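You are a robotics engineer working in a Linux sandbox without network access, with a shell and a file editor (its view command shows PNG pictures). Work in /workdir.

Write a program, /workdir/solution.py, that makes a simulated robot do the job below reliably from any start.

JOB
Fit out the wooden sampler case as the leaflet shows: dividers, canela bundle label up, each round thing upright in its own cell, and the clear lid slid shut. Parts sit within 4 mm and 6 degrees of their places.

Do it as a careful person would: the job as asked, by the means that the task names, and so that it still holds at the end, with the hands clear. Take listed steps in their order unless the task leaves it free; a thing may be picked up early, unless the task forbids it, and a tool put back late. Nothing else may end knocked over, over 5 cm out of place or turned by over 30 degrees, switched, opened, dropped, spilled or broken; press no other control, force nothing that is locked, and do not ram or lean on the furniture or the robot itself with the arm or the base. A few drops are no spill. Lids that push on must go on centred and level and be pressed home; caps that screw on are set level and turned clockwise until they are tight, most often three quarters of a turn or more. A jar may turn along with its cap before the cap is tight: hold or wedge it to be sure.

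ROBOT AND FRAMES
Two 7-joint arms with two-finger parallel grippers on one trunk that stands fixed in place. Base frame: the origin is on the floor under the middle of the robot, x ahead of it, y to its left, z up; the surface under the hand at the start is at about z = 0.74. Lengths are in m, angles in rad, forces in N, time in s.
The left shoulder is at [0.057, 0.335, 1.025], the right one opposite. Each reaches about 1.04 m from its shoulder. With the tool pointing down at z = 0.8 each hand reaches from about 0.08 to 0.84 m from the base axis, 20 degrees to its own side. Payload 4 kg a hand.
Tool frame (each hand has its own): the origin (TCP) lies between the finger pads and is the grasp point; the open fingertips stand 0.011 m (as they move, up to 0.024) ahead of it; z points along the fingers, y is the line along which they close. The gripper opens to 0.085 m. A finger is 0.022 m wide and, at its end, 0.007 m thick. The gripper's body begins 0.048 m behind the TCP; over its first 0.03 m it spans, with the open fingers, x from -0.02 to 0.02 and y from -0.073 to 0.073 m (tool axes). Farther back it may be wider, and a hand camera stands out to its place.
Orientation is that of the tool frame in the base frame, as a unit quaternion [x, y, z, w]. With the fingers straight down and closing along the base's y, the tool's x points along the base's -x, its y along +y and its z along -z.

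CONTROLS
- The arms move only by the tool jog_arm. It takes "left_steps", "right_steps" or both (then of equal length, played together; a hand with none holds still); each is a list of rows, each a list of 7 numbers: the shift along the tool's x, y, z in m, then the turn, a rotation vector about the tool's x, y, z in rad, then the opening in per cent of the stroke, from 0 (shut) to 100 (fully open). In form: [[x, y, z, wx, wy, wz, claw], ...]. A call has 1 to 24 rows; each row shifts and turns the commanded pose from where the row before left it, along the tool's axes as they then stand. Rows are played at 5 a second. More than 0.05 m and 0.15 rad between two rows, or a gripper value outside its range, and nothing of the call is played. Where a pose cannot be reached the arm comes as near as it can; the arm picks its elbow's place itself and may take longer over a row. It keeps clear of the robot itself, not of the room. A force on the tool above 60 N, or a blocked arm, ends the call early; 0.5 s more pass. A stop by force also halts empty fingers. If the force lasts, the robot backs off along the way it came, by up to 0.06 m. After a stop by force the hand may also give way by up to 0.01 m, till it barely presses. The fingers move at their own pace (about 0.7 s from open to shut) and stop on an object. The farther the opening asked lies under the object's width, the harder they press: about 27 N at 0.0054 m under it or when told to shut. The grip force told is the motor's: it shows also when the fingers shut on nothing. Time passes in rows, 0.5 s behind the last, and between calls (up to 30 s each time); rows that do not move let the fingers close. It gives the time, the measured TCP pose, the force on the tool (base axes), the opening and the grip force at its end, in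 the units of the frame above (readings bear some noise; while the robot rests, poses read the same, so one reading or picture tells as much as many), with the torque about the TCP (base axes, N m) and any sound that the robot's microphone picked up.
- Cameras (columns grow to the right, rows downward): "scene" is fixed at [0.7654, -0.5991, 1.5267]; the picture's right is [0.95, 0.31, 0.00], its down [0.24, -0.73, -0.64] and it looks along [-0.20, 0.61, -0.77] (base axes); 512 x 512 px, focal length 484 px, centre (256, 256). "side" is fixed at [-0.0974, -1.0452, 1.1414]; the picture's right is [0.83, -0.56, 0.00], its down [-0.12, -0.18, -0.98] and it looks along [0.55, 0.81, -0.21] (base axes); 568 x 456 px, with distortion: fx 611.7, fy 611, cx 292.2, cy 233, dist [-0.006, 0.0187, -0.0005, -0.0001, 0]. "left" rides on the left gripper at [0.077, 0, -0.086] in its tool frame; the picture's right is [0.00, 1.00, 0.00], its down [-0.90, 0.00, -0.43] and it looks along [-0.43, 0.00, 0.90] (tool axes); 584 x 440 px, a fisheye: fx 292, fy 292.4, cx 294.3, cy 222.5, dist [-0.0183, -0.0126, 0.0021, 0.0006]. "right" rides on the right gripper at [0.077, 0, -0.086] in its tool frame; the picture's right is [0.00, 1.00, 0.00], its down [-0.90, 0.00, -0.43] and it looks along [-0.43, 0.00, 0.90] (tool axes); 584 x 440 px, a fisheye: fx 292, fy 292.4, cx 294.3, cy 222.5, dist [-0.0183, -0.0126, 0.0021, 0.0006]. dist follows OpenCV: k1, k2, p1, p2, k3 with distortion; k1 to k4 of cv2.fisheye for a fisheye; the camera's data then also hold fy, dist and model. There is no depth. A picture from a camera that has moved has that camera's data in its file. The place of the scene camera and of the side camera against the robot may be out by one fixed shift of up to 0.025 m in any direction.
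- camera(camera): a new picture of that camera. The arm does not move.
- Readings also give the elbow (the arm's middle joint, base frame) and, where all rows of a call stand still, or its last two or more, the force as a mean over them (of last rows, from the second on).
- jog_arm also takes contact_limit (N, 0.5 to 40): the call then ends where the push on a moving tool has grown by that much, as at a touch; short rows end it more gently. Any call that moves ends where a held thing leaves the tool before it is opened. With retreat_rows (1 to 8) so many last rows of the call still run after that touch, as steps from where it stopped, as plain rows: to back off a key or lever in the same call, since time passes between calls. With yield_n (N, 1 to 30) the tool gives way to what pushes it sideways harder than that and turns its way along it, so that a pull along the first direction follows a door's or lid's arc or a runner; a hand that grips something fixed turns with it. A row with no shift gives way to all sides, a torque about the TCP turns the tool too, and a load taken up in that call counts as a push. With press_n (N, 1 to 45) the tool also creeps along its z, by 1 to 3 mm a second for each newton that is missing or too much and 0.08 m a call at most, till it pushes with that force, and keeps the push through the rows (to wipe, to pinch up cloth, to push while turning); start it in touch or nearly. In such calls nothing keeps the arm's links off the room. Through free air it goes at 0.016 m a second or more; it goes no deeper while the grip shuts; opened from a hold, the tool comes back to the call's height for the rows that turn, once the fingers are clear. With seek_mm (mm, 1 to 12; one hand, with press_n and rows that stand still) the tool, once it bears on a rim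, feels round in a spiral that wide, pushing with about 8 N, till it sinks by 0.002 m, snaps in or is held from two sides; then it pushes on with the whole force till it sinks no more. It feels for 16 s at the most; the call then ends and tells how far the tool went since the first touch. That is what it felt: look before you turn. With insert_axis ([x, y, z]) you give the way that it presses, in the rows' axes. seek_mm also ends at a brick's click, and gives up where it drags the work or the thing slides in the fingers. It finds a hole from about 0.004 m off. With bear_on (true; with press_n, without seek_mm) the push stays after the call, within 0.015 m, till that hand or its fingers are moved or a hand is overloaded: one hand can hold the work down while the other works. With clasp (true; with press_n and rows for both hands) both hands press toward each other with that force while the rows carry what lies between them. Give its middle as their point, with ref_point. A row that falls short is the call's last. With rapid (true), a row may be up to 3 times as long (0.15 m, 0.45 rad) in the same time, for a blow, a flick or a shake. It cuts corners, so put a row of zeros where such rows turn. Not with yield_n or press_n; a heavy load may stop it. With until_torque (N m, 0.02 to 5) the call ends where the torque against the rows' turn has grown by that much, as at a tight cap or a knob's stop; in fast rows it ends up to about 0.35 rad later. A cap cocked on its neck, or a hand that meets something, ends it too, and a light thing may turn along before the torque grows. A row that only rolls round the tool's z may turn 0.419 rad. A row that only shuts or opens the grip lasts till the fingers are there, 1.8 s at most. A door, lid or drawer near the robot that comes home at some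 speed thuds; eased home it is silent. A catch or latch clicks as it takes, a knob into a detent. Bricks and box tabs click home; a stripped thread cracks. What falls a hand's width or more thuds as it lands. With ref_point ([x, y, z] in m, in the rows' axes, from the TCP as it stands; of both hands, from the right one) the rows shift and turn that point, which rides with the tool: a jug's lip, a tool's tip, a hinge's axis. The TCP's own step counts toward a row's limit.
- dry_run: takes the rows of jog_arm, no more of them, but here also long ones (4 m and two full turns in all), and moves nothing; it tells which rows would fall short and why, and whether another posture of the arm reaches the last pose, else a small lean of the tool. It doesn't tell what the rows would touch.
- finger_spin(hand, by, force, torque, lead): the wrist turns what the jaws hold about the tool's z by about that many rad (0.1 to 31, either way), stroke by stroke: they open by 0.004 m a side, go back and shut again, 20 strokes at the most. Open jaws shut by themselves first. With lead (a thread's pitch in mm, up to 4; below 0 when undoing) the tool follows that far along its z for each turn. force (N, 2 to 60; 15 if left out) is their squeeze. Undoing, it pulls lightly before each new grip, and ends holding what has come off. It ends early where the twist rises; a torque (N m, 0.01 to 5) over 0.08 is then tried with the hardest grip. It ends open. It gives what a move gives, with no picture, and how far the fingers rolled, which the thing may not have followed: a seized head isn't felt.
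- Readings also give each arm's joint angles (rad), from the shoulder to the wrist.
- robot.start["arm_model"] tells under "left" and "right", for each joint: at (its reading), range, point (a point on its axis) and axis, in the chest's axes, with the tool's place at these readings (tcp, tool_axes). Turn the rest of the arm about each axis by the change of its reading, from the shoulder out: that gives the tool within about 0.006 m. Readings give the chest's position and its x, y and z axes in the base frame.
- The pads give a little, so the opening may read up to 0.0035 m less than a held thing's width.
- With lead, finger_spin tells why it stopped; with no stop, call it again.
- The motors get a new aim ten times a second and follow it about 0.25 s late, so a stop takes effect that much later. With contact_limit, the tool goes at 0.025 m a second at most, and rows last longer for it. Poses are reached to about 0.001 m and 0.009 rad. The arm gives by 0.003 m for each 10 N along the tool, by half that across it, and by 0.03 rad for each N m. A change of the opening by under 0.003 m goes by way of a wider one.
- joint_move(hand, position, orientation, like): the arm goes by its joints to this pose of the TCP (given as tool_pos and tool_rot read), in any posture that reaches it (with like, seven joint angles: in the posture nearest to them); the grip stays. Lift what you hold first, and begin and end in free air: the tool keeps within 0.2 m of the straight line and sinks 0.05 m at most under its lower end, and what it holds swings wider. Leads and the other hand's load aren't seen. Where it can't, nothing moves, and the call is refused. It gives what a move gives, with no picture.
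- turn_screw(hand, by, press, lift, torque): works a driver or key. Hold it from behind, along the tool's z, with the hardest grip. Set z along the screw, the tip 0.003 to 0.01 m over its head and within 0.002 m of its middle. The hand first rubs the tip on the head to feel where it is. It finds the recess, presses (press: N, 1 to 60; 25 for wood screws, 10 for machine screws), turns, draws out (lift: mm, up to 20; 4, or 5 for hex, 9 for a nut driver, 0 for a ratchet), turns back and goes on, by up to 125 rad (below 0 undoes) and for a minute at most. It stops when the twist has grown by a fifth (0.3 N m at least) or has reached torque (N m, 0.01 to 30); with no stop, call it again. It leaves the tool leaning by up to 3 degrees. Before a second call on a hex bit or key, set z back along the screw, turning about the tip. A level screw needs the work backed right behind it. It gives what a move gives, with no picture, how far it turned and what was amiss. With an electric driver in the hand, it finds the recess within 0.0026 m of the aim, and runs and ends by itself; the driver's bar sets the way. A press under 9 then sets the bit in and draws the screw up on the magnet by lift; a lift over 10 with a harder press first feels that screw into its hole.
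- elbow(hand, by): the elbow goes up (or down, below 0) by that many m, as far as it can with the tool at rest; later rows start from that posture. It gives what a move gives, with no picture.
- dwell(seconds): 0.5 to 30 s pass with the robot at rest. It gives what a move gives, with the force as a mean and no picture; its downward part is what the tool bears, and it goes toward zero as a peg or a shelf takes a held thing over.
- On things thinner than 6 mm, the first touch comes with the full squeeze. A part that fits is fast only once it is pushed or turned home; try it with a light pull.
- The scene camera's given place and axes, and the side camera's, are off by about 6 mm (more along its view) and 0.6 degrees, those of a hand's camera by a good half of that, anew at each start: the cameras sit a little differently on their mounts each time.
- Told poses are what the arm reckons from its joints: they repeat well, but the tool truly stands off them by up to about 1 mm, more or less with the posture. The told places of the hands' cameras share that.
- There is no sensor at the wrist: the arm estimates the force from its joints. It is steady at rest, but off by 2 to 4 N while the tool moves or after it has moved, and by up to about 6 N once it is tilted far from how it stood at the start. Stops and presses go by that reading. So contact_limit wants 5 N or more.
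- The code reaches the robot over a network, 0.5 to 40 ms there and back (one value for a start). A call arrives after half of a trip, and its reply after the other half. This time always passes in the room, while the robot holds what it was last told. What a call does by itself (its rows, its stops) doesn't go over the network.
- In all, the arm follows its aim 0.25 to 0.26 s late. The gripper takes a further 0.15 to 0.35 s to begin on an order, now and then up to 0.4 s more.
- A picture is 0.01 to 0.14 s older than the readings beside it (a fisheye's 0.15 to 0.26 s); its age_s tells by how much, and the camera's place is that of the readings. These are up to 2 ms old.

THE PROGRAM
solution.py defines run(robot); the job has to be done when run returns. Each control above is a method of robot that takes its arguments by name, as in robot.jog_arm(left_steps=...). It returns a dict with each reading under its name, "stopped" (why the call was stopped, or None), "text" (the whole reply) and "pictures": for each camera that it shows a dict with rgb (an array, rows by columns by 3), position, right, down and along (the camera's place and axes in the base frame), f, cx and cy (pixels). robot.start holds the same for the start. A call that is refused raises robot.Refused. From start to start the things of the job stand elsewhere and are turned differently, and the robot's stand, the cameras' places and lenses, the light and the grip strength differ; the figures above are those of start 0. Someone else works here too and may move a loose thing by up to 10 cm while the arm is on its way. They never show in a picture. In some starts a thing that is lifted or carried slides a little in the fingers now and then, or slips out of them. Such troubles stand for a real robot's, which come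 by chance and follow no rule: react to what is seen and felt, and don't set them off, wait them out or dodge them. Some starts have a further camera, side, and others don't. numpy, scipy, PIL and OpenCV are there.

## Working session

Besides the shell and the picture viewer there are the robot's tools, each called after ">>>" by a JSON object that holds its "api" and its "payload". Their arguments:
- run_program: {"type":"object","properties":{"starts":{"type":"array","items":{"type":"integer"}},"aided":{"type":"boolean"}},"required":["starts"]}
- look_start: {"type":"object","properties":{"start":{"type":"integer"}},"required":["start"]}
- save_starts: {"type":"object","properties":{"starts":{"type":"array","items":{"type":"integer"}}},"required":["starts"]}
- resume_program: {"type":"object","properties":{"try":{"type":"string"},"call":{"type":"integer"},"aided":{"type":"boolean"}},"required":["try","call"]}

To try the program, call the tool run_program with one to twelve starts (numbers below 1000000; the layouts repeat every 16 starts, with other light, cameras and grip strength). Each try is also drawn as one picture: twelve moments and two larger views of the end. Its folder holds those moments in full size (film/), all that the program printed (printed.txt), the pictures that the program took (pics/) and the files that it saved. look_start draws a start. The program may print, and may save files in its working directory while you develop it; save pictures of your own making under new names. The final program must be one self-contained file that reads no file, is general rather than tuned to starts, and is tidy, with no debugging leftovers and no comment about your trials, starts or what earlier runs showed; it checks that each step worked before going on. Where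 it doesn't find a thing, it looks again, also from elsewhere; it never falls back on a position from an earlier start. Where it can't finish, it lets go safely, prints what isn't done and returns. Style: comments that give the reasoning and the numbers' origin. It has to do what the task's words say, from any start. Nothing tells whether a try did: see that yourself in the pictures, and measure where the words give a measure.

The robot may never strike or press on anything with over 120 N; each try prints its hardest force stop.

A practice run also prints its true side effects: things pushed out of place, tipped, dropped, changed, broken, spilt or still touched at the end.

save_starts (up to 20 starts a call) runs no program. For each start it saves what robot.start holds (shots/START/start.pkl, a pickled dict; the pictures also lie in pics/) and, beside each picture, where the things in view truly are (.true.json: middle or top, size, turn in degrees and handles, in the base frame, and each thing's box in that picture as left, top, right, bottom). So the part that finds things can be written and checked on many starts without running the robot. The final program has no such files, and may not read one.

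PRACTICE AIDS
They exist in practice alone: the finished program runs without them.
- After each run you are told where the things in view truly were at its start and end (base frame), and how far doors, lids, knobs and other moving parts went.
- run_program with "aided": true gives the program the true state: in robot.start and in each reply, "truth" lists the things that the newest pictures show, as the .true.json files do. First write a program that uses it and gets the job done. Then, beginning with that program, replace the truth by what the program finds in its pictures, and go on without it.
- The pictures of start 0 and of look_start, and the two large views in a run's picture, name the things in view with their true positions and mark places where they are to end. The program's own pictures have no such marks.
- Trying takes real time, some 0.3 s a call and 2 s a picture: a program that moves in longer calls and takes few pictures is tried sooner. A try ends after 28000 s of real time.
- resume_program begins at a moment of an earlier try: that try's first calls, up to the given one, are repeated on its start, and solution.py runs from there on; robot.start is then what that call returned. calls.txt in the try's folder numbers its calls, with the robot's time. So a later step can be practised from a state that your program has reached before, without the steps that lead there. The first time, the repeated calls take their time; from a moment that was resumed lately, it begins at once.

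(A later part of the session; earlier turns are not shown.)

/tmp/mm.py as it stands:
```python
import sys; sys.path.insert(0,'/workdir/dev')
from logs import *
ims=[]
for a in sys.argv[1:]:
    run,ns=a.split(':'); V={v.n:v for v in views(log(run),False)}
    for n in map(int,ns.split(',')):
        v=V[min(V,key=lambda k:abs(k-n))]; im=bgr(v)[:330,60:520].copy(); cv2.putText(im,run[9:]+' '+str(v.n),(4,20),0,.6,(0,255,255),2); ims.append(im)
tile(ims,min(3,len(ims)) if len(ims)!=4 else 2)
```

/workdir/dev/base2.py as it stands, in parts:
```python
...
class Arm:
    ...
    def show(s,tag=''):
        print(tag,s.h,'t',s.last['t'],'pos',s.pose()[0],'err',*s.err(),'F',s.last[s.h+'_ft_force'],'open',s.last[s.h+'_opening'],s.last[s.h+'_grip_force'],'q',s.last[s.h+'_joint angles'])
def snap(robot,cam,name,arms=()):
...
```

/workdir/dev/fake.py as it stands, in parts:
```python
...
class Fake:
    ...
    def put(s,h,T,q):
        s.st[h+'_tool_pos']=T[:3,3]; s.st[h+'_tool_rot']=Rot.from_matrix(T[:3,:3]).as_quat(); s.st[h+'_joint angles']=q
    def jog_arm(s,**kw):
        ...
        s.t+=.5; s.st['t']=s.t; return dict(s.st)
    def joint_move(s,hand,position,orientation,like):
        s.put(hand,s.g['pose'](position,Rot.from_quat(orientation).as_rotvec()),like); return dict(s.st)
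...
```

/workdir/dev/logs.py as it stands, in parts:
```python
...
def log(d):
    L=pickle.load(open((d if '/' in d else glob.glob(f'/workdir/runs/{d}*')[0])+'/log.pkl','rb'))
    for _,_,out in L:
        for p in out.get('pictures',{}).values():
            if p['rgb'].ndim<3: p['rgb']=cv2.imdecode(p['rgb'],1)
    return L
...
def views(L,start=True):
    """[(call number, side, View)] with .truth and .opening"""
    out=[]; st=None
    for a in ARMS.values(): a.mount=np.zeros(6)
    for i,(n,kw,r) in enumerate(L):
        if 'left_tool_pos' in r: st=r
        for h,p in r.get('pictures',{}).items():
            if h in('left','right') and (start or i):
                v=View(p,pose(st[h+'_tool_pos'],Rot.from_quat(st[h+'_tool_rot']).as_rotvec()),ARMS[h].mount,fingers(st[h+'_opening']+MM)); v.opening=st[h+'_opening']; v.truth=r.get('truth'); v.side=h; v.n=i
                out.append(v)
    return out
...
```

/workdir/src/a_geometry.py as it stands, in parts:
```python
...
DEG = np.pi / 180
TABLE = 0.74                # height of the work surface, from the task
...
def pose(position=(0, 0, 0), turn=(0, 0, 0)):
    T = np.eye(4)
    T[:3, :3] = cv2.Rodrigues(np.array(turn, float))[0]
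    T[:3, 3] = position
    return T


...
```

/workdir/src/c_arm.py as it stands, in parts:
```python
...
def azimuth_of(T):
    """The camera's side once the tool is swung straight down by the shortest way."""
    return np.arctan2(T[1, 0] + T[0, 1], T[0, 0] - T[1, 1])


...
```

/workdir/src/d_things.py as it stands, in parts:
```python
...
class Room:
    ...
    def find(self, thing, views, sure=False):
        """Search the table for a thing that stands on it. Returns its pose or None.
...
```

>>> {"api": "run_program", "payload": {"starts": [130,133,134,135,136,137], "aided": true}}

```text
start 130: the program ran to its end; ended at 1364 s after 662 calls; force stops 0; side effects: pressed on wallx+ with the arm or base; picture: runs/027_start130/film.png
truly, at the start (base frame, m): wooden sampler case middle [0.678, 0.021, 0.768], turned -92.0 degrees; plain long divider middle [0.661, 0.25, 0.76], turned -69.0 degrees; slotted long divider middle [0.627, 0.237, 0.76], turned -69.0 degrees; short divider middle [0.594, 0.224, 0.76], turned -69.0 degrees; short divider middle [0.56, 0.211, 0.76], turned -69.0 degrees; copal resin tin middle [0.576, 0.417, 0.756], turned -32.0 degrees; mirra resin tin middle [0.469, 0.344, 0.756], turned 23.0 degrees; rosa resin tin middle [0.461, 0.031, 0.756], turned 15.0 degrees; champa cone tub middle [0.484, 0.141, 0.758], turned -29.0 degrees; clay cone burner middle [0.484, 0.253, 0.755], turned 1.0 degrees; pino cone tub middle [0.546, 0.063, 0.758], turned 75.0 degrees; canela bar bundle middle [0.762, -0.295, 0.757], turned 118.0 degrees; clear sliding lid middle [0.492, -0.206, 0.749], turned -179.0 degrees; divider holder middle [0.61, 0.23, 0.748], turned -69.0 degrees
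truly, at the end (base frame, m): wooden sampler case middle [0.595, 0.021, 0.768], turned -92.0 degrees; plain long divider middle [0.632, 0.019, 0.758], turned -92.0 degrees; slotted long divider middle [0.575, 0.021, 0.758], turned -92.0 degrees; short divider middle [0.576, 0.053, 0.758], turned -3.0 degrees; short divider middle [0.574, -0.01, 0.758], turned -2.0 degrees; copal resin tin middle [0.606, 0.084, 0.762], turned -119.0 degrees; mirra resin tin middle [0.604, 0.021, 0.762], turned -4.0 degrees; rosa resin tin middle [0.601, -0.043, 0.762], turned 64.0 degrees; champa cone tub middle [0.551, 0.085, 0.764], turned -157.0 degrees; clay cone burner middle [0.547, 0.022, 0.761], turned -42.0 degrees; pino cone tub middle [0.545, -0.038, 0.764], turned -79.0 degrees; canela bar bundle middle [0.653, 0.02, 0.763], turned 178.0 degrees; clear sliding lid middle [0.591, 0.021, 0.795], turned -92.0 degrees; rosa bar bundle middle [0.513, -0.737, 0.753], turned -90.0 degrees; divider holder middle [0.61, 0.23, 0.748], turned -69.0 degrees; pino bar bundle middle [0.513, -0.803, 0.753], turned -90.0 degrees
n 0 spare 16 [ 0.12 -0.99  0.  ] [-25.  -1.  12.]
    == plain long d off [ 0.4 -0.1  0. ] tilt 180 t 313
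Setback: the slotted long divider DROPPED 110. 166
  174 located  slotted long  err[  0.7   1.1   1.2] yaw   -0 tilt 98/98
  pinch left w24 lean 0 spare 16 [-0.07 -1.    0.  ] [25. -1. 12.]
Setback: the copal tin DROPPED 106. 271
  279 located  copal tin     err[  0.4   0.5   1.5] yaw    7 tilt 0/1
  pinch left w38 lean 0 spare 16 [ 0. -0. -1.] [ 0. -0. 10.]
Setback: the mirra tin DROPPED 74. 322
  329 located  mirra tin     err[ -0.2  -0.4   0.1] yaw   -1 tilt 90/90
  pinch left w33 lean 0 spare 8 [-0.94  0.33  0.  ] [14. -5. 16.]
  347 located  mirra tin     err[ -0.2   0.7   0.5] yaw   -1 tilt 90/90
  pinch left w33 lean 0 spare 16 [-0.93 -0.37  0.  ] [-4. -2. 16.]
  365 located  mirra tin     err[  0.1   0.1  -0.3] yaw   -0 tilt 90/90
  pinch left w38 lean 0 spare 16 [-0.75 -0.43 -0.5 ] [-4. -2. 17.]
Setback: the champa tub DROPPED 37. 427
  435 located  champa tub    err[ -0.6   0.0   0.3] yaw   -0 tilt 90/90
  pinch left w37 lean 0 spare 8 [0.18 0.98 0.  ] [-2. -9. 18.]
  456 located  champa tub    err[ -0.6  -0.0  -0.2] yaw    1 tilt 90/90
  pinch left w36 lean 0 spare 16 [ 0.22 -0.84 -0.5 ] [ 1. -5. 19.]
Setback: the left arm finds no way to its goal. 466
Setback: the left arm finds no way to its goal. 469
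Setback: the left arm finds no way to its goal. 473
Setback: the left arm stopped: stopped in row 1 (left hand): the arm was blocked (upper arm on something outside); the commanded pose is now the measured one. 479
Setback: the left arm stopped: stopped in row 1 (left hand): the arm was blocked (upper arm on something outside); the commanded pose is now the measured one. 480
Setback: the left arm stopped: stopped in row 1 (left hand): the arm was blocked (upper arm on something outside); the commanded pose is now the measured one. 481
Setback: the left arm finds no way to its goal. 483
Setback: the clay burner DROPPED 115. 525
  533 located  clay burner   err[  0.6   0.6   2.3] yaw    1 tilt 90/90
  pinch left w40 lean 0 spare 16 [-0.61  0.61 -0.5 ] [-2.  2. 15.]
Setback: the pino tub DROPPED 0. 576
Setback: the right arm finds no way to its goal. 580
  588 located  pino tub      err[  0.1  -0.2   0.5] yaw  -17 tilt 0/0
Setback: the lid DROPPED 115. 601
  608 located  lid           err[ -0.7   1.8   3.3] yaw    1 tilt 22/22
  pinch right w15 lean 0 spare 16 [ 0.38  0.   -0.93] [27.  0.  6.]
The case is fitted out and shut.
calls 661 t 1363.6

start 133: the program ran to its end; ended at 1727 s after 766 calls; force stops 0; side effects: none; picture: runs/027_start133/film.png
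truly, at the start (base frame, m): wooden sampler case middle [0.56, -0.024, 0.768], turned -95.0 degrees; plain long divider middle [0.598, 0.299, 0.76], turned -84.0 degrees; slotted long divider middle [0.562, 0.295, 0.76], turned -84.0 degrees; short divider middle [0.526, 0.291, 0.76], turned -84.0 degrees; short divider middle [0.491, 0.288, 0.76], turned -84.0 degrees; copal resin tin middle [0.393, 0.234, 0.756], turned 37.0 degrees; mirra resin tin middle [0.507, 0.141, 0.756], turned -139.0 degrees; rosa resin tin middle [0.423, -0.022, 0.756], turned 84.0 degrees; champa cone tub middle [0.347, 0.018, 0.758], turned 3.0 degrees; clay cone burner middle [0.599, 0.442, 0.755], turned 121.0 degrees; pino cone tub middle [0.382, 0.108, 0.758], turned 160.0 degrees; canela bar bundle middle [0.704, -0.279, 0.757], turned 105.0 degrees; clear sliding lid middle [0.402, -0.303, 0.749], turned 41.0 degrees; divider holder middle [0.544, 0.293, 0.748], turned -84.0 degrees; leaflet middle [0.784, 0.013, 0.873], turned -90.0 degrees
truly, at the end (base frame, m): wooden sampler case middle [0.56, -0.027, 0.768], turned -96.0 degrees; plain long divider middle [0.597, -0.031, 0.758], turned -96.0 degrees; slotted long divider middle [0.54, -0.025, 0.758], turned 84.0 degrees; short divider middle [0.542, 0.007, 0.758], turned -5.0 degrees; short divider middle [0.537, -0.057, 0.758], turned -6.0 degrees; copal resin tin middle [0.575, 0.035, 0.762], turned -139.0 degrees; mirra resin tin middle [0.569, -0.028, 0.762], turned -86.0 degrees; rosa resin tin middle [0.561, -0.091, 0.762], turned 20.0 degrees; champa cone tub middle [0.518, 0.04, 0.764], turned 93.0 degrees; clay cone burner middle [0.511, -0.021, 0.761], turned 133.0 degrees; pino cone tub middle [0.506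, -0.085, 0.764], turned 169.0 degrees; canela bar bundle middle [0.617, -0.033, 0.763], turned 174.0 degrees; clear sliding lid middle [0.555, -0.027, 0.795], turned -96.0 degrees; divider holder middle [0.544, 0.293, 0.748], turned -84.0 degrees; rosa bar bundle middle [0.413, -0.737, 0.753], turned -90.0 degrees; pino bar bundle middle [0.413, -0.803, 0.753], turned -90.0 degrees
8, 0.95]]
Setback: the plain long divider DROPPED 98. 69
   76 located  plain long d  err[  0.7   0.4  -0.4] yaw   -1 tilt 1/2
  pinch left w4 lean 0 spare 16 [ 0.04 -0.   -1.  ] [25. -0.  1.]
Setback: the slotted long divider DROPPED 54. 124
  131 located  slotted long  err[ -1.3   0.4   0.4] yaw    1 tilt 21/20
  pinch left w4 lean 0 spare 16 [ 0.34 -0.   -0.94] [27. -0.  7.]
Setback: the left short divider DROPPED 116. 176
  184 located  left short d  err[ -0.7   0.0   1.1] yaw   -0 tilt 90/90
  199 located  left short d  err[ -0.2  -0.0   1.0] yaw   -1 tilt 90/90
  214 located  left short d  err[ -0.8   0.0   0.8] yaw   -1 tilt 90/90
  228 located  left short d  err[ -0.9   0.0   0.2] yaw   -1 tilt 90/90
  242 located  left short d  err[  1.2  -0.0   0.9] yaw   -1 tilt 90/90
  257 located  left short d  err[  0.5  -0.0   0.9] yaw   -1 tilt 90/90
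  271 located  left short d  err[  0.5  -0.0   0.4] yaw   -1 tilt 90/90
  286 located  left short d  err[ -0.9   0.0   1.1] yaw   -0 tilt 90/90
  303 located  left short d  err[  0.4  -0.0   0.2] yaw   -0 tilt 90/90
  318 located  left short d  err[  0.3  -0.0   0.5] yaw    0 tilt 90/90
  333 located  left short d  err[  0.3  -0.0   0.3] yaw   -1 tilt 90/90
  348 located  left short d  err[ -0.3  -0.0   0.5] yaw   -1 tilt 90/90
  362 located  left short d  err[  0.1   0.0   0.9] yaw   -0 tilt 90/90
  pinch right w24 lean 0 spare 8 [-0. -1.  0.] [25. -2. 12.]
Setback: the copal tin DROPPED 115. 441
  449 located  copal tin     err[  0.1  -0.2   0.2] yaw    1 tilt 90/90
  pinch left w38 lean 0 spare 16 [-0.75 -0.43 -0.5 ] [-4. -2. 16.]
Setback: the mirra tin DROPPED 39. 496
  504 located  mirra tin     err[  0.1   0.0   0.6] yaw   -1 tilt 90/90
  pinch left w33 lean 0 spare 16 [-0.93  0.36  0.  ] [ 9. -3. 16.]
  522 located  mirra tin     err[  0.2  -0.6  -0.4] yaw   -0 tilt 90/90
  pinch left w38 lean 0 spare 16 [-0.84 -0.22 -0.5 ] [ 1.  0. 16.]
Setback: the rosa tin DROPPED 117. 564
  573 located  rosa tin      err[ -0.1   0.9   0.9] yaw    0 tilt 90/90
  pinch right w38 lean 0 spare 16 [-0.84 -0.22 -0.5 ] [-4. -1. 16.]
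Setback: the pino tub DROPPED 53. 655
  663 located  pino tub      err[ -0.5   0.7   0.0] yaw   27 tilt 0/1
  pinch left w36 lean 0 spare 16 [ 0.02 -0.01 -1.  ] [ 0. -0. 14.]
Setback: the lid DROPPED 36. 708
  715 located  lid           err[ -1.4   0.7  -3.3] yaw    1 tilt 4/4
  pinch right w15 lean 0 spare 16 [-0.07  0.   -1.  ] [25.  0.  6.]
The case is fitted out and shut.
calls 767 t 1727.3

start 134: the program ran to its end; ended at 1667 s after 653 calls; force stops 0; side effects: none; picture: runs/027_start134/film.png
truly, at the start (base frame, m): wooden sampler case middle [0.72, -0.024, 0.768], turned -94.0 degrees; plain long divider middle [0.722, 0.254, 0.76], turned -92.0 degrees; slotted long divider middle [0.686, 0.255, 0.76], turned -92.0 degrees; short divider middle [0.65, 0.256, 0.76], turned -92.0 degrees; short divider middle [0.614, 0.257, 0.76], turned -92.0 degrees; copal resin tin middle [0.549, -0.036, 0.756], turned 174.0 degrees; mirra resin tin middle [0.5, 0.264, 0.756], turned 63.0 degrees; rosa resin tin middle [0.513, 0.197, 0.756], turned 1.0 degrees; champa cone tub middle [0.867, 0.286, 0.758], turned -158.0 degrees; clay cone burner middle [0.617, 0.149, 0.755], turned 77.0 degrees; pino cone tub middle [0.546, 0.037, 0.758], turned -123.0 degrees; canela bar bundle middle [0.758, -0.331, 0.757], turned -33.0 degrees; clear sliding lid middle [0.557, -0.26, 0.749], turned -169.0 degrees; divider holder middle [0.668, 0.255, 0.748], turned -92.0 degrees
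truly, at the end (base frame, m): wooden sampler case middle [0.602, 0.0, 0.768], turned -94.0 degrees; plain long divider middle [0.64, -0.002, 0.758], turned -94.0 degrees; slotted long divider middle [0.583, 0.001, 0.758], turned -94.0 degrees; short divider middle [0.585, 0.033, 0.758], turned -4.0 degrees; short divider middle [0.58, -0.03, 0.758], turned -4.0 degrees; copal resin tin middle [0.615, 0.062, 0.762], turned 178.0 degrees; mirra resin tin middle [0.611, 0.0, 0.762], turned 175.0 degrees; rosa resin tin middle [0.546, -0.062, 0.762], turned -43.0 degrees; champa cone tub middle [0.867, 0.286, 0.758], turned -158.0 degrees; clay cone burner middle [0.617, 0.149, 0.755], turned 77.0 degrees; pino cone tub middle [0.598, 0.364, 0.758], turned -124.0 degrees; canela bar bundle middle [0.661, -0.004, 0.763], turned -4.0 degrees; clear sliding lid middle [0.557, -0.26, 0.749], turned -169.0 degrees; rosa bar bundle middle [0.563, -0.737, 0.753], turned -90.0 degrees; divider holder middle [0.668, 0.255, 0.748], turned -92.0 degrees; pino bar bundle middle [0.563, -0.803, 0.753], turned -90.0 degrees
ivider DROPPED 95. 191
  199 located  left short d  err[  0.5   0.2   0.0] yaw   -0 tilt 0/0
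  pinch left w4 lean 0 spare 8 [-0.  0. -1.] [-25.   0.  15.]
Setback: the left short divider has slipped out. 222
  231 located  left short d  err[ -0.3  -0.5   0.0] yaw   -0 tilt 0/0
Setback: the right short divider DROPPED 0. 261
  268 located  right short   err[  0.3  -0.7  -0.3] yaw    0 tilt 90/90
  pinch left w24 lean 0 spare 16 [-0.02  1.    0.  ] [25.  1. 12.]
Setback: the mirra tin DROPPED 112. 345
  354 located  mirra tin     err[ -0.2   0.1   1.1] yaw  -29 tilt 0/1
  pinch left w38 lean 0 spare 16 [-0.01  0.   -1.  ] [-0.  0. 10.]
Setback: the rosa tin DROPPED 53. 393
Setback: the rosa tin is nowhere to be seen. 427
  458 located  rosa tin      err[163.3 227.8 -186.2] yaw    8 tilt 180/47
Setback: no hand can get at the rosa tin. 459
  466 located  rosa tin      err[138.2 -240.5 188.5] yaw    2 tilt 180/129
Setback: no hand can get at the rosa tin. 467
  474 located  rosa tin      err[162.2 240.8 -166.7] yaw    8 tilt 180/47
Setback: no hand can get at the rosa tin. 475
  485 located  rosa tin      err[ 74.3 -319.7   7.4] yaw  -23 tilt 180/154
Setback: no hand can get at the rosa tin. 486
  494 located  rosa tin      err[279.3 -88.4 169.3] yaw  -42 tilt 180/142
Setback: no hand can get at the rosa tin. 495
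  505 located  rosa tin      err[-179.7 -141.2 244.0] yaw    1 tilt 180/81
Setback: no hand can get at the rosa tin. 506
  516 located  rosa tin      err[-120.3 -186.8 249.9] yaw   -8 tilt 180/79
Setback: no hand can get at the rosa tin. 517
  525 located  rosa tin      err[-212.4 188.0 -183.9] yaw   14 tilt 180/41
Setback: no hand can get at the rosa tin. 526
  537 located  rosa tin      err[105.3 -301.9  87.6] yaw  -17 tilt 180/161
Setback: no hand can get at the rosa tin. 538
  546 located  rosa tin      err[157.2 266.2 -122.4] yaw    4 tilt 180/45
Setback: no hand can get at the rosa tin. 547
  589 located  rosa tin      err[180.0 228.2 -166.7] yaw    9 tilt 180/42
Setback: no hand can get at the rosa tin. 590
  604 located  rosa tin      err[111.8 -261.7 175.7] yaw   -6 tilt 180/129
Setback: no hand can get at the rosa tin. 605
  618 located  rosa tin      err[319.2 -78.8  22.2] yaw   41 tilt 180/163
Setback: no hand can get at the rosa tin. 619
  652 located  rosa tin      err[201.5 -236.8 162.7] yaw  -23 tilt 180/149
Setback: no hand can get at the rosa tin. 653
Not in place: rosa tin, champa tub, clay burner, pino tub, lid.
calls 654 t 1666.6

start 135: the program ran to its end; ended at 1102 s after 610 calls; force stops 0; side effects: none; picture: runs/027_start135/film.png
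truly, at the start (base frame, m): wooden sampler case middle [0.545, 0.013, 0.768], turned -90.0 degrees; plain long divider middle [0.552, 0.307, 0.76], turned -84.0 degrees; slotted long divider middle [0.516, 0.303, 0.76], turned -84.0 degrees; short divider middle [0.48, 0.299, 0.76], turned -84.0 degrees; short divider middle [0.445, 0.295, 0.76], turned -84.0 degrees; copal resin tin middle [0.362, -0.132, 0.756], turned -39.0 degrees; mirra resin tin middle [0.602, 0.194, 0.756], turned 81.0 degrees; rosa resin tin middle [0.4, 0.059, 0.756], turned 62.0 degrees; champa cone tub middle [0.527, 0.163, 0.758], turned 95.0 degrees; clay cone burner middle [0.394, 0.128, 0.755], turned -72.0 degrees; pino cone tub middle [0.327, 0.186, 0.758], turned 129.0 degrees; canela bar bundle middle [0.512, -0.146, 0.757], turned -86.0 degrees; clear sliding lid middle [0.518, -0.338, 0.749], turned 178.0 degrees; divider holder middle [0.498, 0.301, 0.748], turned -84.0 degrees; leaflet middle [0.784, 0.013, 0.873], turned -90.0 degrees
truly, at the end (base frame, m): wooden sampler case middle [0.545, 0.012, 0.768], turned -90.0 degrees; plain long divider middle [0.582, 0.012, 0.758], turned 90.0 degrees; slotted long divider middle [0.525, 0.012, 0.758], turned -90.0 degrees; short divider middle [0.525, 0.044, 0.758], turned 0.0 degrees; short divider middle [0.525, -0.019, 0.758], turned 0.0 degrees; copal resin tin middle [0.554, 0.075, 0.762], turned -15.0 degrees; mirra resin tin middle [0.553, 0.013, 0.762], turned 113.0 degrees; rosa resin tin middle [0.555, -0.052, 0.762], turned -27.0 degrees; champa cone tub middle [0.498, 0.074, 0.764], turned -76.0 degrees; clay cone burner middle [0.497, 0.012, 0.761], turned -74.0 degrees; pino cone tub middle [0.498, -0.05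, 0.764], turned 67.0 degrees; canela bar bundle middle [0.604, 0.012, 0.763], turned 0.0 degrees; clear sliding lid middle [0.475, -0.259, 0.749], turned -150.0 degrees; divider holder middle [0.498, 0.301, 0.748], turned -84.0 degrees; rosa bar bundle middle [0.413, -0.737, 0.753], turned -90.0 degrees; pino bar bundle middle [0.413, -0.803, 0.753], turned -90.0 degrees
case [[0.55, 0.71], [0.87, 0.94]]
Setback: the canela bundle DROPPED 107. 40
   48 located  canela bundl  err[ -1.7  -1.2  -0.2] yaw    4 tilt 20/21
  pinch left w29 lean 0 spare 16 [ 0.3   0.   -0.95] [27.  0. 12.]
Setback: the plain long divider DROPPED 87. 107
  115 located  plain long d  err[ -0.2   0.8  -0.2] yaw    1 tilt 94/83
  pinch right w24 lean 0 spare 16 [-0.12  0.99  0.  ] [25.  1. 12.]
    == plain long d off [ 0.1 -0.2  0. ] tilt 180 t 351
Setback: the rosa tin DROPPED 65. 287
  295 located  rosa tin      err[ -0.1  -0.3  -0.8] yaw    0 tilt 90/90
  pinch left w33 lean 0 spare 16 [-0.76  0.65  0.  ] [ 7. -6. 16.]
  314 located  rosa tin      err[  0.1  -0.3   0.7] yaw    1 tilt 90/90
  pinch right w38 lean 0 spare 16 [-0.87  0.   -0.5 ] [-4.  0. 17.]
Setback: the champa tub DROPPED 120. 360
  368 located  champa tub    err[ -0.4  -0.4   0.5] yaw    8 tilt 0/0
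Setback: the pino tub DROPPED 118. 420
  429 located  pino tub      err[ -0.1   0.5   0.5] yaw   29 tilt 0/0
Setback: the lid DROPPED 95. 467
  474 located  lid           err[ -2.5   2.1   3.6] yaw    1 tilt 0/3
  pinch right w15 lean 0 spare 16 [ 0.01  0.   -1.  ] [-25.   0.   6.]
Setback: the case is not where it was. 501
Setback: the case is nowhere to be seen. 509
Setback: the case is nowhere to be seen. 517
Setback: the case is nowhere to be seen. 525
Setback: the case is nowhere to be seen. 533
Setback: the case is nowhere to be seen. 541
Setback: the case is nowhere to be seen. 549
Setback: the case is nowhere to be seen. 557
Setback: the case is nowhere to be seen. 565
Setback: the case is nowhere to be seen. 573
Setback: the case is nowhere to be seen. 581
Setback: the case is nowhere to be seen. 589
Setback: the case is nowhere to be seen. 597
Setback: the case is nowhere to be seen. 605
Not in place: lid.
calls 611 t 1102.3

start 136: the program ran to its end; ended at 1322 s after 617 calls; force stops 0; side effects: none; picture: runs/027_start136/film.png
truly, at the start (base frame, m): wooden sampler case middle [0.661, 0.054, 0.768], turned -14.0 degrees; plain long divider middle [0.731, 0.345, 0.76], turned -84.0 degrees; slotted long divider middle [0.695, 0.342, 0.76], turned -84.0 degrees; short divider middle [0.659, 0.338, 0.76], turned -84.0 degrees; short divider middle [0.623, 0.334, 0.76], turned -84.0 degrees; copal resin tin middle [0.532, 0.3, 0.756], turned 63.0 degrees; mirra resin tin middle [0.493, 0.196, 0.756], turned 141.0 degrees; rosa resin tin middle [0.636, 0.5, 0.756], turned 150.0 degrees; champa cone tub middle [0.471, 0.077, 0.758], turned 88.0 degrees; clay cone burner middle [0.563, 0.23, 0.755], turned 118.0 degrees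; pino cone tub middle [0.739, 0.198, 0.758], turned 0.0 degrees; canela bar bundle middle [0.796, -0.246, 0.757], turned -177.0 degrees; clear sliding lid middle [0.596, -0.229, 0.749], turned 131.0 degrees; divider holder middle [0.677, 0.34, 0.748], turned -84.0 degrees
truly, at the end (base frame, m): wooden sampler case middle [0.601, 0.032, 0.768], turned -14.0 degrees; plain long divider middle [0.61, 0.068, 0.758], turned -14.0 degrees; slotted long divider middle [0.596, 0.013, 0.758], turned -14.0 degrees; short divider middle [0.577, 0.068, 0.785], turned -104.0 degrees; short divider middle [0.623, 0.335, 0.76], turned -84.0 degrees; copal resin tin middle [0.532, 0.3, 0.756], turned 63.0 degrees; mirra resin tin middle [0.493, 0.196, 0.756], turned 141.0 degrees; rosa resin tin middle [0.636, 0.5, 0.756], turned 150.0 degrees; champa cone tub middle [0.471, 0.077, 0.758], turned 88.0 degrees; clay cone burner middle [0.563, 0.23, 0.755], turned 118.0 degrees; pino cone tub middle [0.739, 0.198, 0.758], turned 0.0 degrees; canela bar bundle middle [0.615, 0.088, 0.763], turned 76.0 degrees; clear sliding lid middle [0.596, -0.229, 0.749], turned 131.0 degrees; rosa bar bundle middle [0.563, -0.687, 0.753], turned -90.0 degrees; pino bar bundle middle [0.563, -0.753, 0.753], turned -90.0 degrees; divider holder middle [0.677, 0.34, 0.748], turned -84.0 degrees
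case [[0.72, 1.0], [0.71, 1.0]]
canela bundle 12.8 site [  0.6    0.03 -13.91]
Setback: the canela bundle DROPPED 18. 52
   62 located  canela bundl  err[ -0.7   0.5   0.0] yaw    0 tilt 0/0
Setback: the left short divider DROPPED 49. 146
Setback: the left short divider is nowhere to be seen. 180
Setback: the left short divider is nowhere to be seen. 218
  255 located  left short d  err[-56.8 -244.2 415.3] yaw   18 tilt 32/57
  pinch right w24 lean 0 spare 16 [ 0.11 -0.99  0.  ] [-25.  -1.  12.]
Setback: the left short divider is not in the fingers. 260
Setback: the left short divider is nowhere to be seen. 292
  326 located  left short d  err[ 86.9 -284.8 414.0] yaw   -2 tilt 32/57
  pinch right w4 lean 0 spare 16 [ 0.56  0.   -0.83] [-23.   0.   9.]
Setback: the left short divider is not in the fingers. 330
  364 located  left short d  err[ 68.3 -228.8 414.7] yaw   14 tilt 32/57
  pinch right w24 lean 0 spare 16 [-0. -1.  0.] [-25.  -1.  12.]
Setback: the left short divider is not in the fingers. 368
  402 located  left short d  err[ 86.9 -269.7 -421.9] yaw   22 tilt 32/121
  pinch right w24 lean 0 spare 16 [ 0.01 -1.    0.  ] [25. -1. 12.]
Setback: the left short divider is not in the fingers. 406
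Setback: the left short divider is nowhere to be seen. 440
Setback: the left short divider is nowhere to be seen. 475
  482 located  left short d  err[-132.1 270.2 449.1] yaw   19 tilt 32/64
  pinch right w24 lean 0 spare 16 [-0.07  1.    0.  ] [25.  1. 12.]
Setback: the left short divider is not in the fingers. 486
Setback: the left short divider is nowhere to be seen. 522
  529 located  left short d  err[-64.3 255.1 438.0] yaw    2 tilt 32/62
  pinch right w24 lean 0 spare 16 [-0.15  0.99  0.  ] [24.  1. 12.]
Setback: the left short divider is not in the fingers. 534
Setback: the left short divider is nowhere to be seen. 568
Setback: the left short divider is nowhere to be seen. 604
  612 located  left short d  err[-20.4 -507.6 -14.6] yaw   14 tilt 32/1
  pinch right w4 lean 0 spare 16 [ 0.01  0.   -1.  ] [-25.   0.   1.]
Setback: the left short divider is not in the fingers. 616
Not in place: left short divider, right short divider, copal tin, mirra tin, rosa tin, champa tub, clay burner, pino tub, lid.
calls 618 t 1321.6

start 137: the program ran to its end; ended at 1204 s after 585 calls; force stops 0; side effects: none; picture: runs/027_start137/film.png
truly, at the start (base frame, m): wooden sampler case middle [0.593, 0.042, 0.768], turned -100.0 degrees; plain long divider middle [0.666, 0.302, 0.76], turned -102.0 degrees; slotted long divider middle [0.631, 0.309, 0.76], turned -102.0 degrees; short divider middle [0.596, 0.317, 0.76], turned -102.0 degrees; short divider middle [0.561, 0.324, 0.76], turned -102.0 degrees; copal resin tin middle [0.517, 0.484, 0.756], turned -166.0 degrees; mirra resin tin middle [0.479, 0.217, 0.756], turned -107.0 degrees; rosa resin tin middle [0.436, 0.126, 0.756], turned -94.0 degrees; champa cone tub middle [0.462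, 0.358, 0.758], turned -9.0 degrees; clay cone burner middle [0.609, 0.443, 0.755], turned 77.0 degrees; pino cone tub middle [0.415, 0.013, 0.758], turned 172.0 degrees; canela bar bundle middle [0.677, -0.314, 0.757], turned 67.0 degrees; clear sliding lid middle [0.474, -0.217, 0.749], turned -99.0 degrees; divider holder middle [0.613, 0.313, 0.748], turned -102.0 degrees; leaflet middle [0.816, 0.04, 0.873], turned -89.0 degrees
truly, at the end (base frame, m): wooden sampler case middle [0.594, 0.042, 0.768], turned -100.0 degrees; plain long divider middle [0.631, 0.036, 0.758], turned -100.0 degrees; slotted long divider middle [0.575, 0.045, 0.758], turned 80.0 degrees; short divider middle [0.58, 0.077, 0.758], turned 170.0 degrees; short divider middle [0.569, 0.014, 0.758], turned 171.0 degrees; copal resin tin middle [0.613, 0.103, 0.762], turned 147.0 degrees; mirra resin tin middle [0.603, 0.041, 0.762], turned 161.0 degrees; rosa resin tin middle [0.592, -0.022, 0.762], turned -169.0 degrees; champa cone tub middle [0.558, 0.112, 0.764], turned -56.0 degrees; clay cone burner middle [0.546, 0.051, 0.761], turned 30.0 degrees; pino cone tub middle [0.537, -0.011, 0.764], turned 144.0 degrees; canela bar bundle middle [0.651, 0.032, 0.763], turned 171.0 degrees; clear sliding lid middle [0.59, 0.042, 0.795], turned -100.0 degrees; rosa bar bundle middle [0.463, -0.687, 0.753], turned -90.0 degrees; pino bar bundle middle [0.463, -0.753, 0.753], turned -90.0 degrees; divider holder middle [0.615, 0.313, 0.748], turned -102.0 degrees
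case [[0.8, 0.98], [0.84, 0.95]]
Setback: the canela bundle DROPPED 100. 40
   48 located  canela bundl  err[ -4.9  -0.4  -0.1] yaw    1 tilt 20/20
  pinch left w29 lean 0 spare 16 [ 0.33  0.   -0.94] [75.  0. 17.]
Setback: the plain long divider DROPPED 116. 98
  105 located  plain long d  err[  0.2  -0.4   0.5] yaw    0 tilt 101/78
  pinch left w24 lean 0 spare 16 [-0.13 -0.99  0.  ] [-26.  -1.  12.]
    == plain long d off [-0.7 -0.9  0. ] tilt 180 t 335
Setback: the left short divider DROPPED 72. 194
  201 located  left short d  err[ -0.2  -0.7  -0.1] yaw    0 tilt 0/1
Setback: the copal tin DROPPED 71. 247
  255 located  copal tin     err[ -0.1   0.3   0.5] yaw   -2 tilt 0/0
Setback: the mirra tin DROPPED 97. 283
  290 located  mirra tin     err[ -0.2   0.6   0.7] yaw    0 tilt 90/90
  pinch left w33 lean 0 spare 4 [-0.94 -0.34  0.  ] [ 9.  3. 16.]
  311 located  mirra tin     err[  0.1   0.1   0.3] yaw   -0 tilt 90/90
  pinch left w38 lean 0 spare 16 [-0.75 -0.43 -0.5 ] [-4. -2. 17.]
Setback: the left arm finds no way to its goal. 320
Setback: the left arm finds no way to its goal. 322
Setback: the left arm finds no way to its goal. 325
Setback: the rosa tin DROPPED 13. 357
  367 located  rosa tin      err[ -0.1   1.1   0.6] yaw    1 tilt 90/90
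  pinch right w33 lean -12 spare 16 [-0.98 -0.2   0.  ] [12.  3. 16.]
  390 located  rosa tin      err[  0.2  -1.2   1.5] yaw   -0 tilt 90/90
  pinch right w38 lean 0 spare 16 [-0.84 -0.22 -0.5 ] [-4. -1. 16.]
Setback: the pino tub DROPPED 39. 470
  478 located  pino tub      err[ -0.2  -0.0   0.6] yaw    0 tilt 90/90
  pinch right w36 lean 0 spare 16 [ 0.43  0.75 -0.5 ] [ 3.  4. 18.]
Setback: the lid DROPPED 97. 522
  530 located  lid           err[  0.8   1.3   1.3] yaw   -0 tilt 21/23
  pinch right w15 lean 0 spare 16 [ 0.39  0.   -0.92] [27.  0.  7.]
The case is fitted out and shut.
calls 586 t 1203.9
```

```bash
cd /workdir/dev; cat > calls.py <<'E'
"""calls.py RUN from to : readings of the moving arm"""
from logs import *
L=log(sys.argv[1]); a,b=map(int,sys.argv[2:4]); h='left'; name=sys.argv[4] if len(sys.argv)>4 else None
for i in range(a,min(b+1,len(L))):
    n,kw,r=L[i]
    if n=='jog_arm': h='left' if 'left_steps' in kw else 'right'
    if n=='joint_move': h=kw['hand']
    if n=='camera':
        print(i,'camera',kw['camera'],[(t['centre'],t['yaw'],t['tilt']) for t in r.get('truth') or [] if name and name in t['name']]); continue
    T=pose(r[h+'_tool_pos'],Rot.from_quat(r[h+'_tool_rot']).as_rotvec()); rows=np.array(kw.get(h+'_steps',[[0]*7]))
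    if name=='J': print(i,n[:3],h[0],len(rows),np.round((T[:3,3]-(0,0,TABLE))*1e3),'az%.0f'%(azimuth_of(T)/DEG),np.round(T[:2,2],2),np.round(r[h+'_joint angles'],2),np.round(r[h+'_elbow'],2),(r['stopped'] or '')[:60]); continue
    print(i,n[:3],h[0],len(rows),'t%.1f'%r['t'],np.round((T[:3,3]-(0,0,TABLE))*1e3,1),'az%.2f'%(azimuth_of(T)/DEG),np.round(T[:2,2]/DEG,2),'F',np.round(r[h+'_ft_force'],1),'w%.1f'%(r[h+'_opening']*1e3),'cmd',np.round(rows[:,:3].sum(0)*1e3,1),(r['stopped'] or '')[:70], r['text'][r['text'].find('sound'):][:60] if 'sound' in r['text'] else '')
E
python3 calls.py 027_start130 457 495 J; awk '$1>=474 && $1<=520' ../runs/027_start135/notes.txt; python3 /tmp/mm.py 027_start135:495,500,502,504,506,508
```

```text
457 jog l 24 [535. 286. 102.] az-102 [0.17 0.45] [0.74 0.71 0.51 1.8  0.28 0.71 1.23] [0.27 0.15 1.34] 
458 jog l 7 [534. 284.  72.] az-109 [0.23 0.44] [0.76 0.75 0.51 1.88 0.35 0.55 1.22] [0.27 0.14 1.33] 
459 jog l 18 [545. 304.  33.] az-109 [0.23 0.44] [0.71 0.84 0.5  1.89 0.36 0.44 1.22] [0.3  0.13 1.3 ] 
460 jog l 1 [544. 304.  33.] az-109 [0.23 0.45] [0.72 0.84 0.51 1.89 0.37 0.44 1.21] [0.3  0.13 1.3 ] 
461 jog l 5 [544. 304.  58.] az-109 [0.23 0.45] [0.73 0.79 0.52 1.88 0.35 0.49 1.25] [0.29 0.14 1.32] 
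462 jog l 4 [544. 304. 124.] az-109 [0.24 0.44] [0.72 0.64 0.51 1.85 0.37 0.65 1.31] [0.25 0.17 1.36] 
463 joi l 1 [544. 304. 123.] az-110 [0.24 0.44] [ 0.37  0.6  -0.01  1.84  0.78  0.8   0.96] [0.29 0.25 1.37] 
464 jog l 1 [544. 304. 123.] az-110 [0.24 0.44] [ 0.37  0.61 -0.01  1.84  0.78  0.8   0.96] [0.29 0.25 1.37] 
465 jog l 4 [544. 304. 193.] az-110 [0.24 0.44] [ 0.33  0.49 -0.06  1.76  0.69  0.96  1.1 ] [0.25 0.27 1.4 ] 
466 jog l 1 [544. 304. 193.] az-110 [0.24 0.44] [ 0.33  0.49 -0.06  1.76  0.69  0.96  1.1 ] [0.25 0.27 1.4 ] 
467 jog l 1 [544. 304. 193.] az-110 [0.24 0.44] [ 0.33  0.49 -0.06  1.76  0.69  0.96  1.1 ] [0.25 0.27 1.4 ] 
468 jog l 1 [544. 304. 193.] az-110 [0.24 0.44] [ 0.33  0.49 -0.06  1.76  0.69  0.96  1.1 ] [0.25 0.27 1.4 ] 
469 jog l 1 [544. 304. 193.] az-110 [0.24 0.44] [ 0.33  0.49 -0.06  1.76  0.69  0.96  1.1 ] [0.25 0.27 1.4 ] 
470 jog l 1 [544. 304. 193.] az-110 [0.24 0.44] [ 0.33  0.49 -0.06  1.76  0.69  0.96  1.1 ] [0.25 0.27 1.4 ] 
471 jog l 1 [544. 304. 193.] az-110 [0.24 0.44] [ 0.33  0.49 -0.06  1.76  0.69  0.96  1.1 ] [0.25 0.27 1.4 ] 
472 joi l 1 [610. 293. 140.] az-62 [ 0.15 -0.15] [-0.39  0.73 -0.63  1.54  0.35  0.84  0.79] [0.31 0.44 1.34] stopped (left hand): the arm was blocked (upper arm on somet
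473 jog l 1 [610. 293. 140.] az-62 [ 0.15 -0.15] [-0.39  0.73 -0.63  1.54  0.36  0.84  0.79] [0.31 0.44 1.34] 
474 joi l 1 [627. 286. 128.] az-55 [ 0.23 -0.22] [-0.4   0.73 -0.59  1.6   0.26  0.67  0.76] [0.31 0.45 1.34] stopped (left hand): the arm was blocked (upper arm on somet
475 jog l 1 [627. 286. 128.] az-55 [ 0.23 -0.22] [-0.4   0.73 -0.59  1.6   0.26  0.67  0.76] [0.31 0.45 1.34] 
476 jog l 1 [627. 286. 128.] az-55 [ 0.23 -0.22] [-0.4   0.73 -0.59  1.6   0.26  0.67  0.76] [0.31 0.45 1.34] 
477 joi l 1 [649. 264. 124.] az-36 [ 0.49 -0.29] [-0.44  0.71 -0.57  1.84  0.15  0.17  0.57] [0.3  0.45 1.35] stopped (left hand): the arm was blocked (upper arm on somet
478 jog l 10 [648. 200. 170.] az-47 [ 0.51 -0.35] [-0.37  0.64 -0.62  1.83  0.16  0.18  0.63] [0.29 0.42 1.36] stopped in row 1 (left hand): the arm was blocked (upper arm
479 jog l 1 [645. 140. 348.] az-87 [ 0.73 -0.5 ] [-0.7   0.5  -1.07  1.94  0.41 -0.07  1.01] [0.21 0.46 1.4 ] stopped in row 1 (left hand): the arm was blocked (upper arm
480 jog l 24 [656. 219. 338.] az-84 [ 0.79 -0.37] [-0.74  0.43 -0.96  1.98  0.44 -0.1   1.02] [0.18 0.45 1.41] stopped in row 1 (left hand): the arm was blocked (upper arm
481 jog l 24 [682. 355.  91.] az-8 [ 0.85 -0.11] [-0.32  0.88 -0.21  2.14  0.24 -0.86  0.15] [0.36 0.44 1.29] 
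482 jog l 5 [681. 355.  49.] az-8 [ 0.85 -0.11] [-0.31  1.   -0.19  2.12  0.24 -0.96  0.18] [0.39 0.44 1.25] 
483 jog l 8 [681. 355.  96.] az-8 [ 0.85 -0.11] [-0.32  0.86 -0.21  2.14  0.24 -0.85  0.15] [0.36 0.44 1.3 ] 
484 jog l 3 [681. 356. 121.] az-8 [ 0.85 -0.11] [-0.34  0.8  -0.23  2.14  0.25 -0.79  0.13] [0.34 0.43 1.32] 
485 joi l 1 [681. 355. 121.] az-8 [ 0.85 -0.11] [-0.18  0.78 -0.01  2.15  0.34 -0.83 -0.07] [0.35 0.39 1.32] 
486 jog l 9 [710. 367.  56.] az-8 [ 0.86 -0.11] [-0.19  0.97 -0.01  2.03  0.35 -0.91 -0.04] [0.4  0.4  1.26] 
487 jog l 3 [710. 366.  56.] az-8 [ 0.86 -0.11] [-0.19  0.97 -0.01  2.03  0.34 -0.91 -0.04] [0.4  0.4  1.26] 
488 jog l 3 [710. 366.  54.] az-8 [ 0.86 -0.11] [-0.19  0.98 -0.01  2.03  0.34 -0.92 -0.04] [0.4  0.4  1.26] 
489 jog l 3 [710. 366.  55.] az-8 [ 0.86 -0.11] [-0.19  0.97 -0.01  2.03  0.34 -0.91 -0.04] [0.4  0.4  1.26] 
490 jog l 19 [711. 366.  39.] az-8 [ 0.86 -0.11] [-0.19  1.02 -0.    2.02  0.34 -0.94 -0.03] [0.41 0.4  1.25] stopped in row 11 (left hand): the force on the tool changed
491 jog l 1 [711. 366.  39.] az-8 [ 0.86 -0.11] [-0.19  1.02 -0.    2.02  0.34 -0.94 -0.03] [0.41 0.4  1.25] 
492 jog l 5 [676. 370.  60.] az-8 [ 0.86 -0.11] [-0.22  0.95 -0.    2.14  0.35 -1.   -0.02] [0.39 0.41 1.27] 
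493 jog l 7 [676. 370.  87.] az-8 [ 0.86 -0.11] [-0.22  0.88 -0.01  2.15  0.37 -0.94 -0.04] [0.37 0.41 1.29] 
494 jog l 24 [723. 368.  87.] az112 [ 0.07 -0.16] [ 0.15  1.09  0.78  0.96 -0.88  1.34 -1.43] [0.43 0.28 1.22] 
495 jog l 1 [723. 367.  87.] az112 [ 0.07 -0.16] [ 0.15  1.09  0.78  0.96 -0.88  1.34 -1.43] [0.43 0.28 1.22] 
474 trace    lid          0.576 d[ -0.4   0.3  -0.5  -0.4  -0.3   0.6] err[  2.5   2.1  -6.1] yaw    1 tilt 0/177
474 located  lid          0.000 d[  0.0   0.0   0.0   0.0   0.0   0.0] err[ -2.5   2.1   3.6] yaw    1 tilt 0/3
485 still    lid          0.889 d[ -0.2  -0.4   0.0   0.0   0.0   0.7] err[ -1.5   2.6   0.2] yaw    1 tilt 0/0
487 watch    case         0.733 d[ -1.3   0.4   0.0   0.0   0.0   0.3] err[ -2.9   1.8   0.0] yaw    1 tilt 0/0
487 watch    canela bundl 0.873 d[ -2.2  -0.2   0.0   0.0   0.0  -0.1] err[  1.5  -1.0   0.0] yaw    0 tilt 0/0
487 watch    case         0.733 d[ -0.0   0.0   0.0   0.0   0.0   0.0] err[ -2.9   1.8   0.0] yaw    1 tilt 0/0
487 watch    copal tin    1.000 d[ -0.4   0.3   0.0   0.0   0.0   0.0] err[  2.4   1.9   0.5] yaw  -22 tilt 0/0
487 watch    case         0.732 d[  0.0  -0.0   0.0   0.0   0.0  -0.0] err[ -2.9   1.8   0.0] yaw    1 tilt 0/0
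487 watch    mirra tin    1.000 d[ -0.9  -1.3   0.0   0.0   0.0   0.0] err[  0.3   1.2   0.5] yaw  -22 tilt 0/0
487 watch    case         0.733 d[ -0.0   0.0   0.0   0.0   0.0  -0.0] err[ -2.9   1.8   0.0] yaw    1 tilt 0/0
487 watch    rosa tin     1.000 d[ -2.3  -0.7   0.0   0.0   0.0   0.0] err[  0.7  -0.0   0.5] yaw  -10 tilt 0/0
489 watch    case         0.892 d[  2.3  -1.0   0.0   0.0   0.0  -0.3] err[ -0.6   0.8   0.0] yaw    0 tilt 0/0
489 watch    rosa tin     1.000 d[  0.5  -0.4   0.0   0.0   0.0   0.0] err[  0.8  -0.2   0.5] yaw  -10 tilt 0/0
489 watch    case         0.733 d[ -2.3   1.0   0.0   0.0   0.0   0.3] err[ -2.9   1.8   0.0] yaw    1 tilt 0/0
489 watch    champa tub   1.000 d[ -0.8  -1.0   0.0   0.0   0.0   0.0] err[ -1.5   1.5   0.5] yaw   39 tilt 0/0
489 watch    case         0.733 d[  0.0   0.0   0.0   0.0   0.0   0.0] err[ -2.9   1.8   0.0] yaw    1 tilt 0/0
489 watch    clay burner  1.000 d[ -0.5  -1.6   0.0   0.0   0.0   0.0] err[ -1.0   1.2   0.0] yaw   45 tilt 0/0
489 watch    case         0.732 d[  0.0  -0.0   0.0   0.0   0.0  -0.0] err[ -2.9   1.8   0.0] yaw    1 tilt 0/0
489 watch    pino tub     1.000 d[  2.2   0.7   0.0   0.0   0.0   0.0] err[ -0.3   0.1   0.5] yaw  -29 tilt 0/0
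491 watch    lid          0.723 d[  1.5  -0.0   0.0   0.0   0.0  -0.7] err[  0.9   2.5   0.2] yaw    0 tilt 0/0
497 bias     lid          0.755 d[  0.5   0.0  -0.8   0.0   0.0   0.0] err[  1.3   2.3  -0.5] yaw    0 tilt 0/0
500 watch    case         0.460 d[  1.3   3.0   0.0   0.0   0.0  -0.1] err[ -1.6   4.7   0.0] yaw    0 tilt 0/0
500 SETBACK the case is not where it was
508 SETBACK the case is nowhere to be seen
516 SETBACK the case is nowhere to be seen
```

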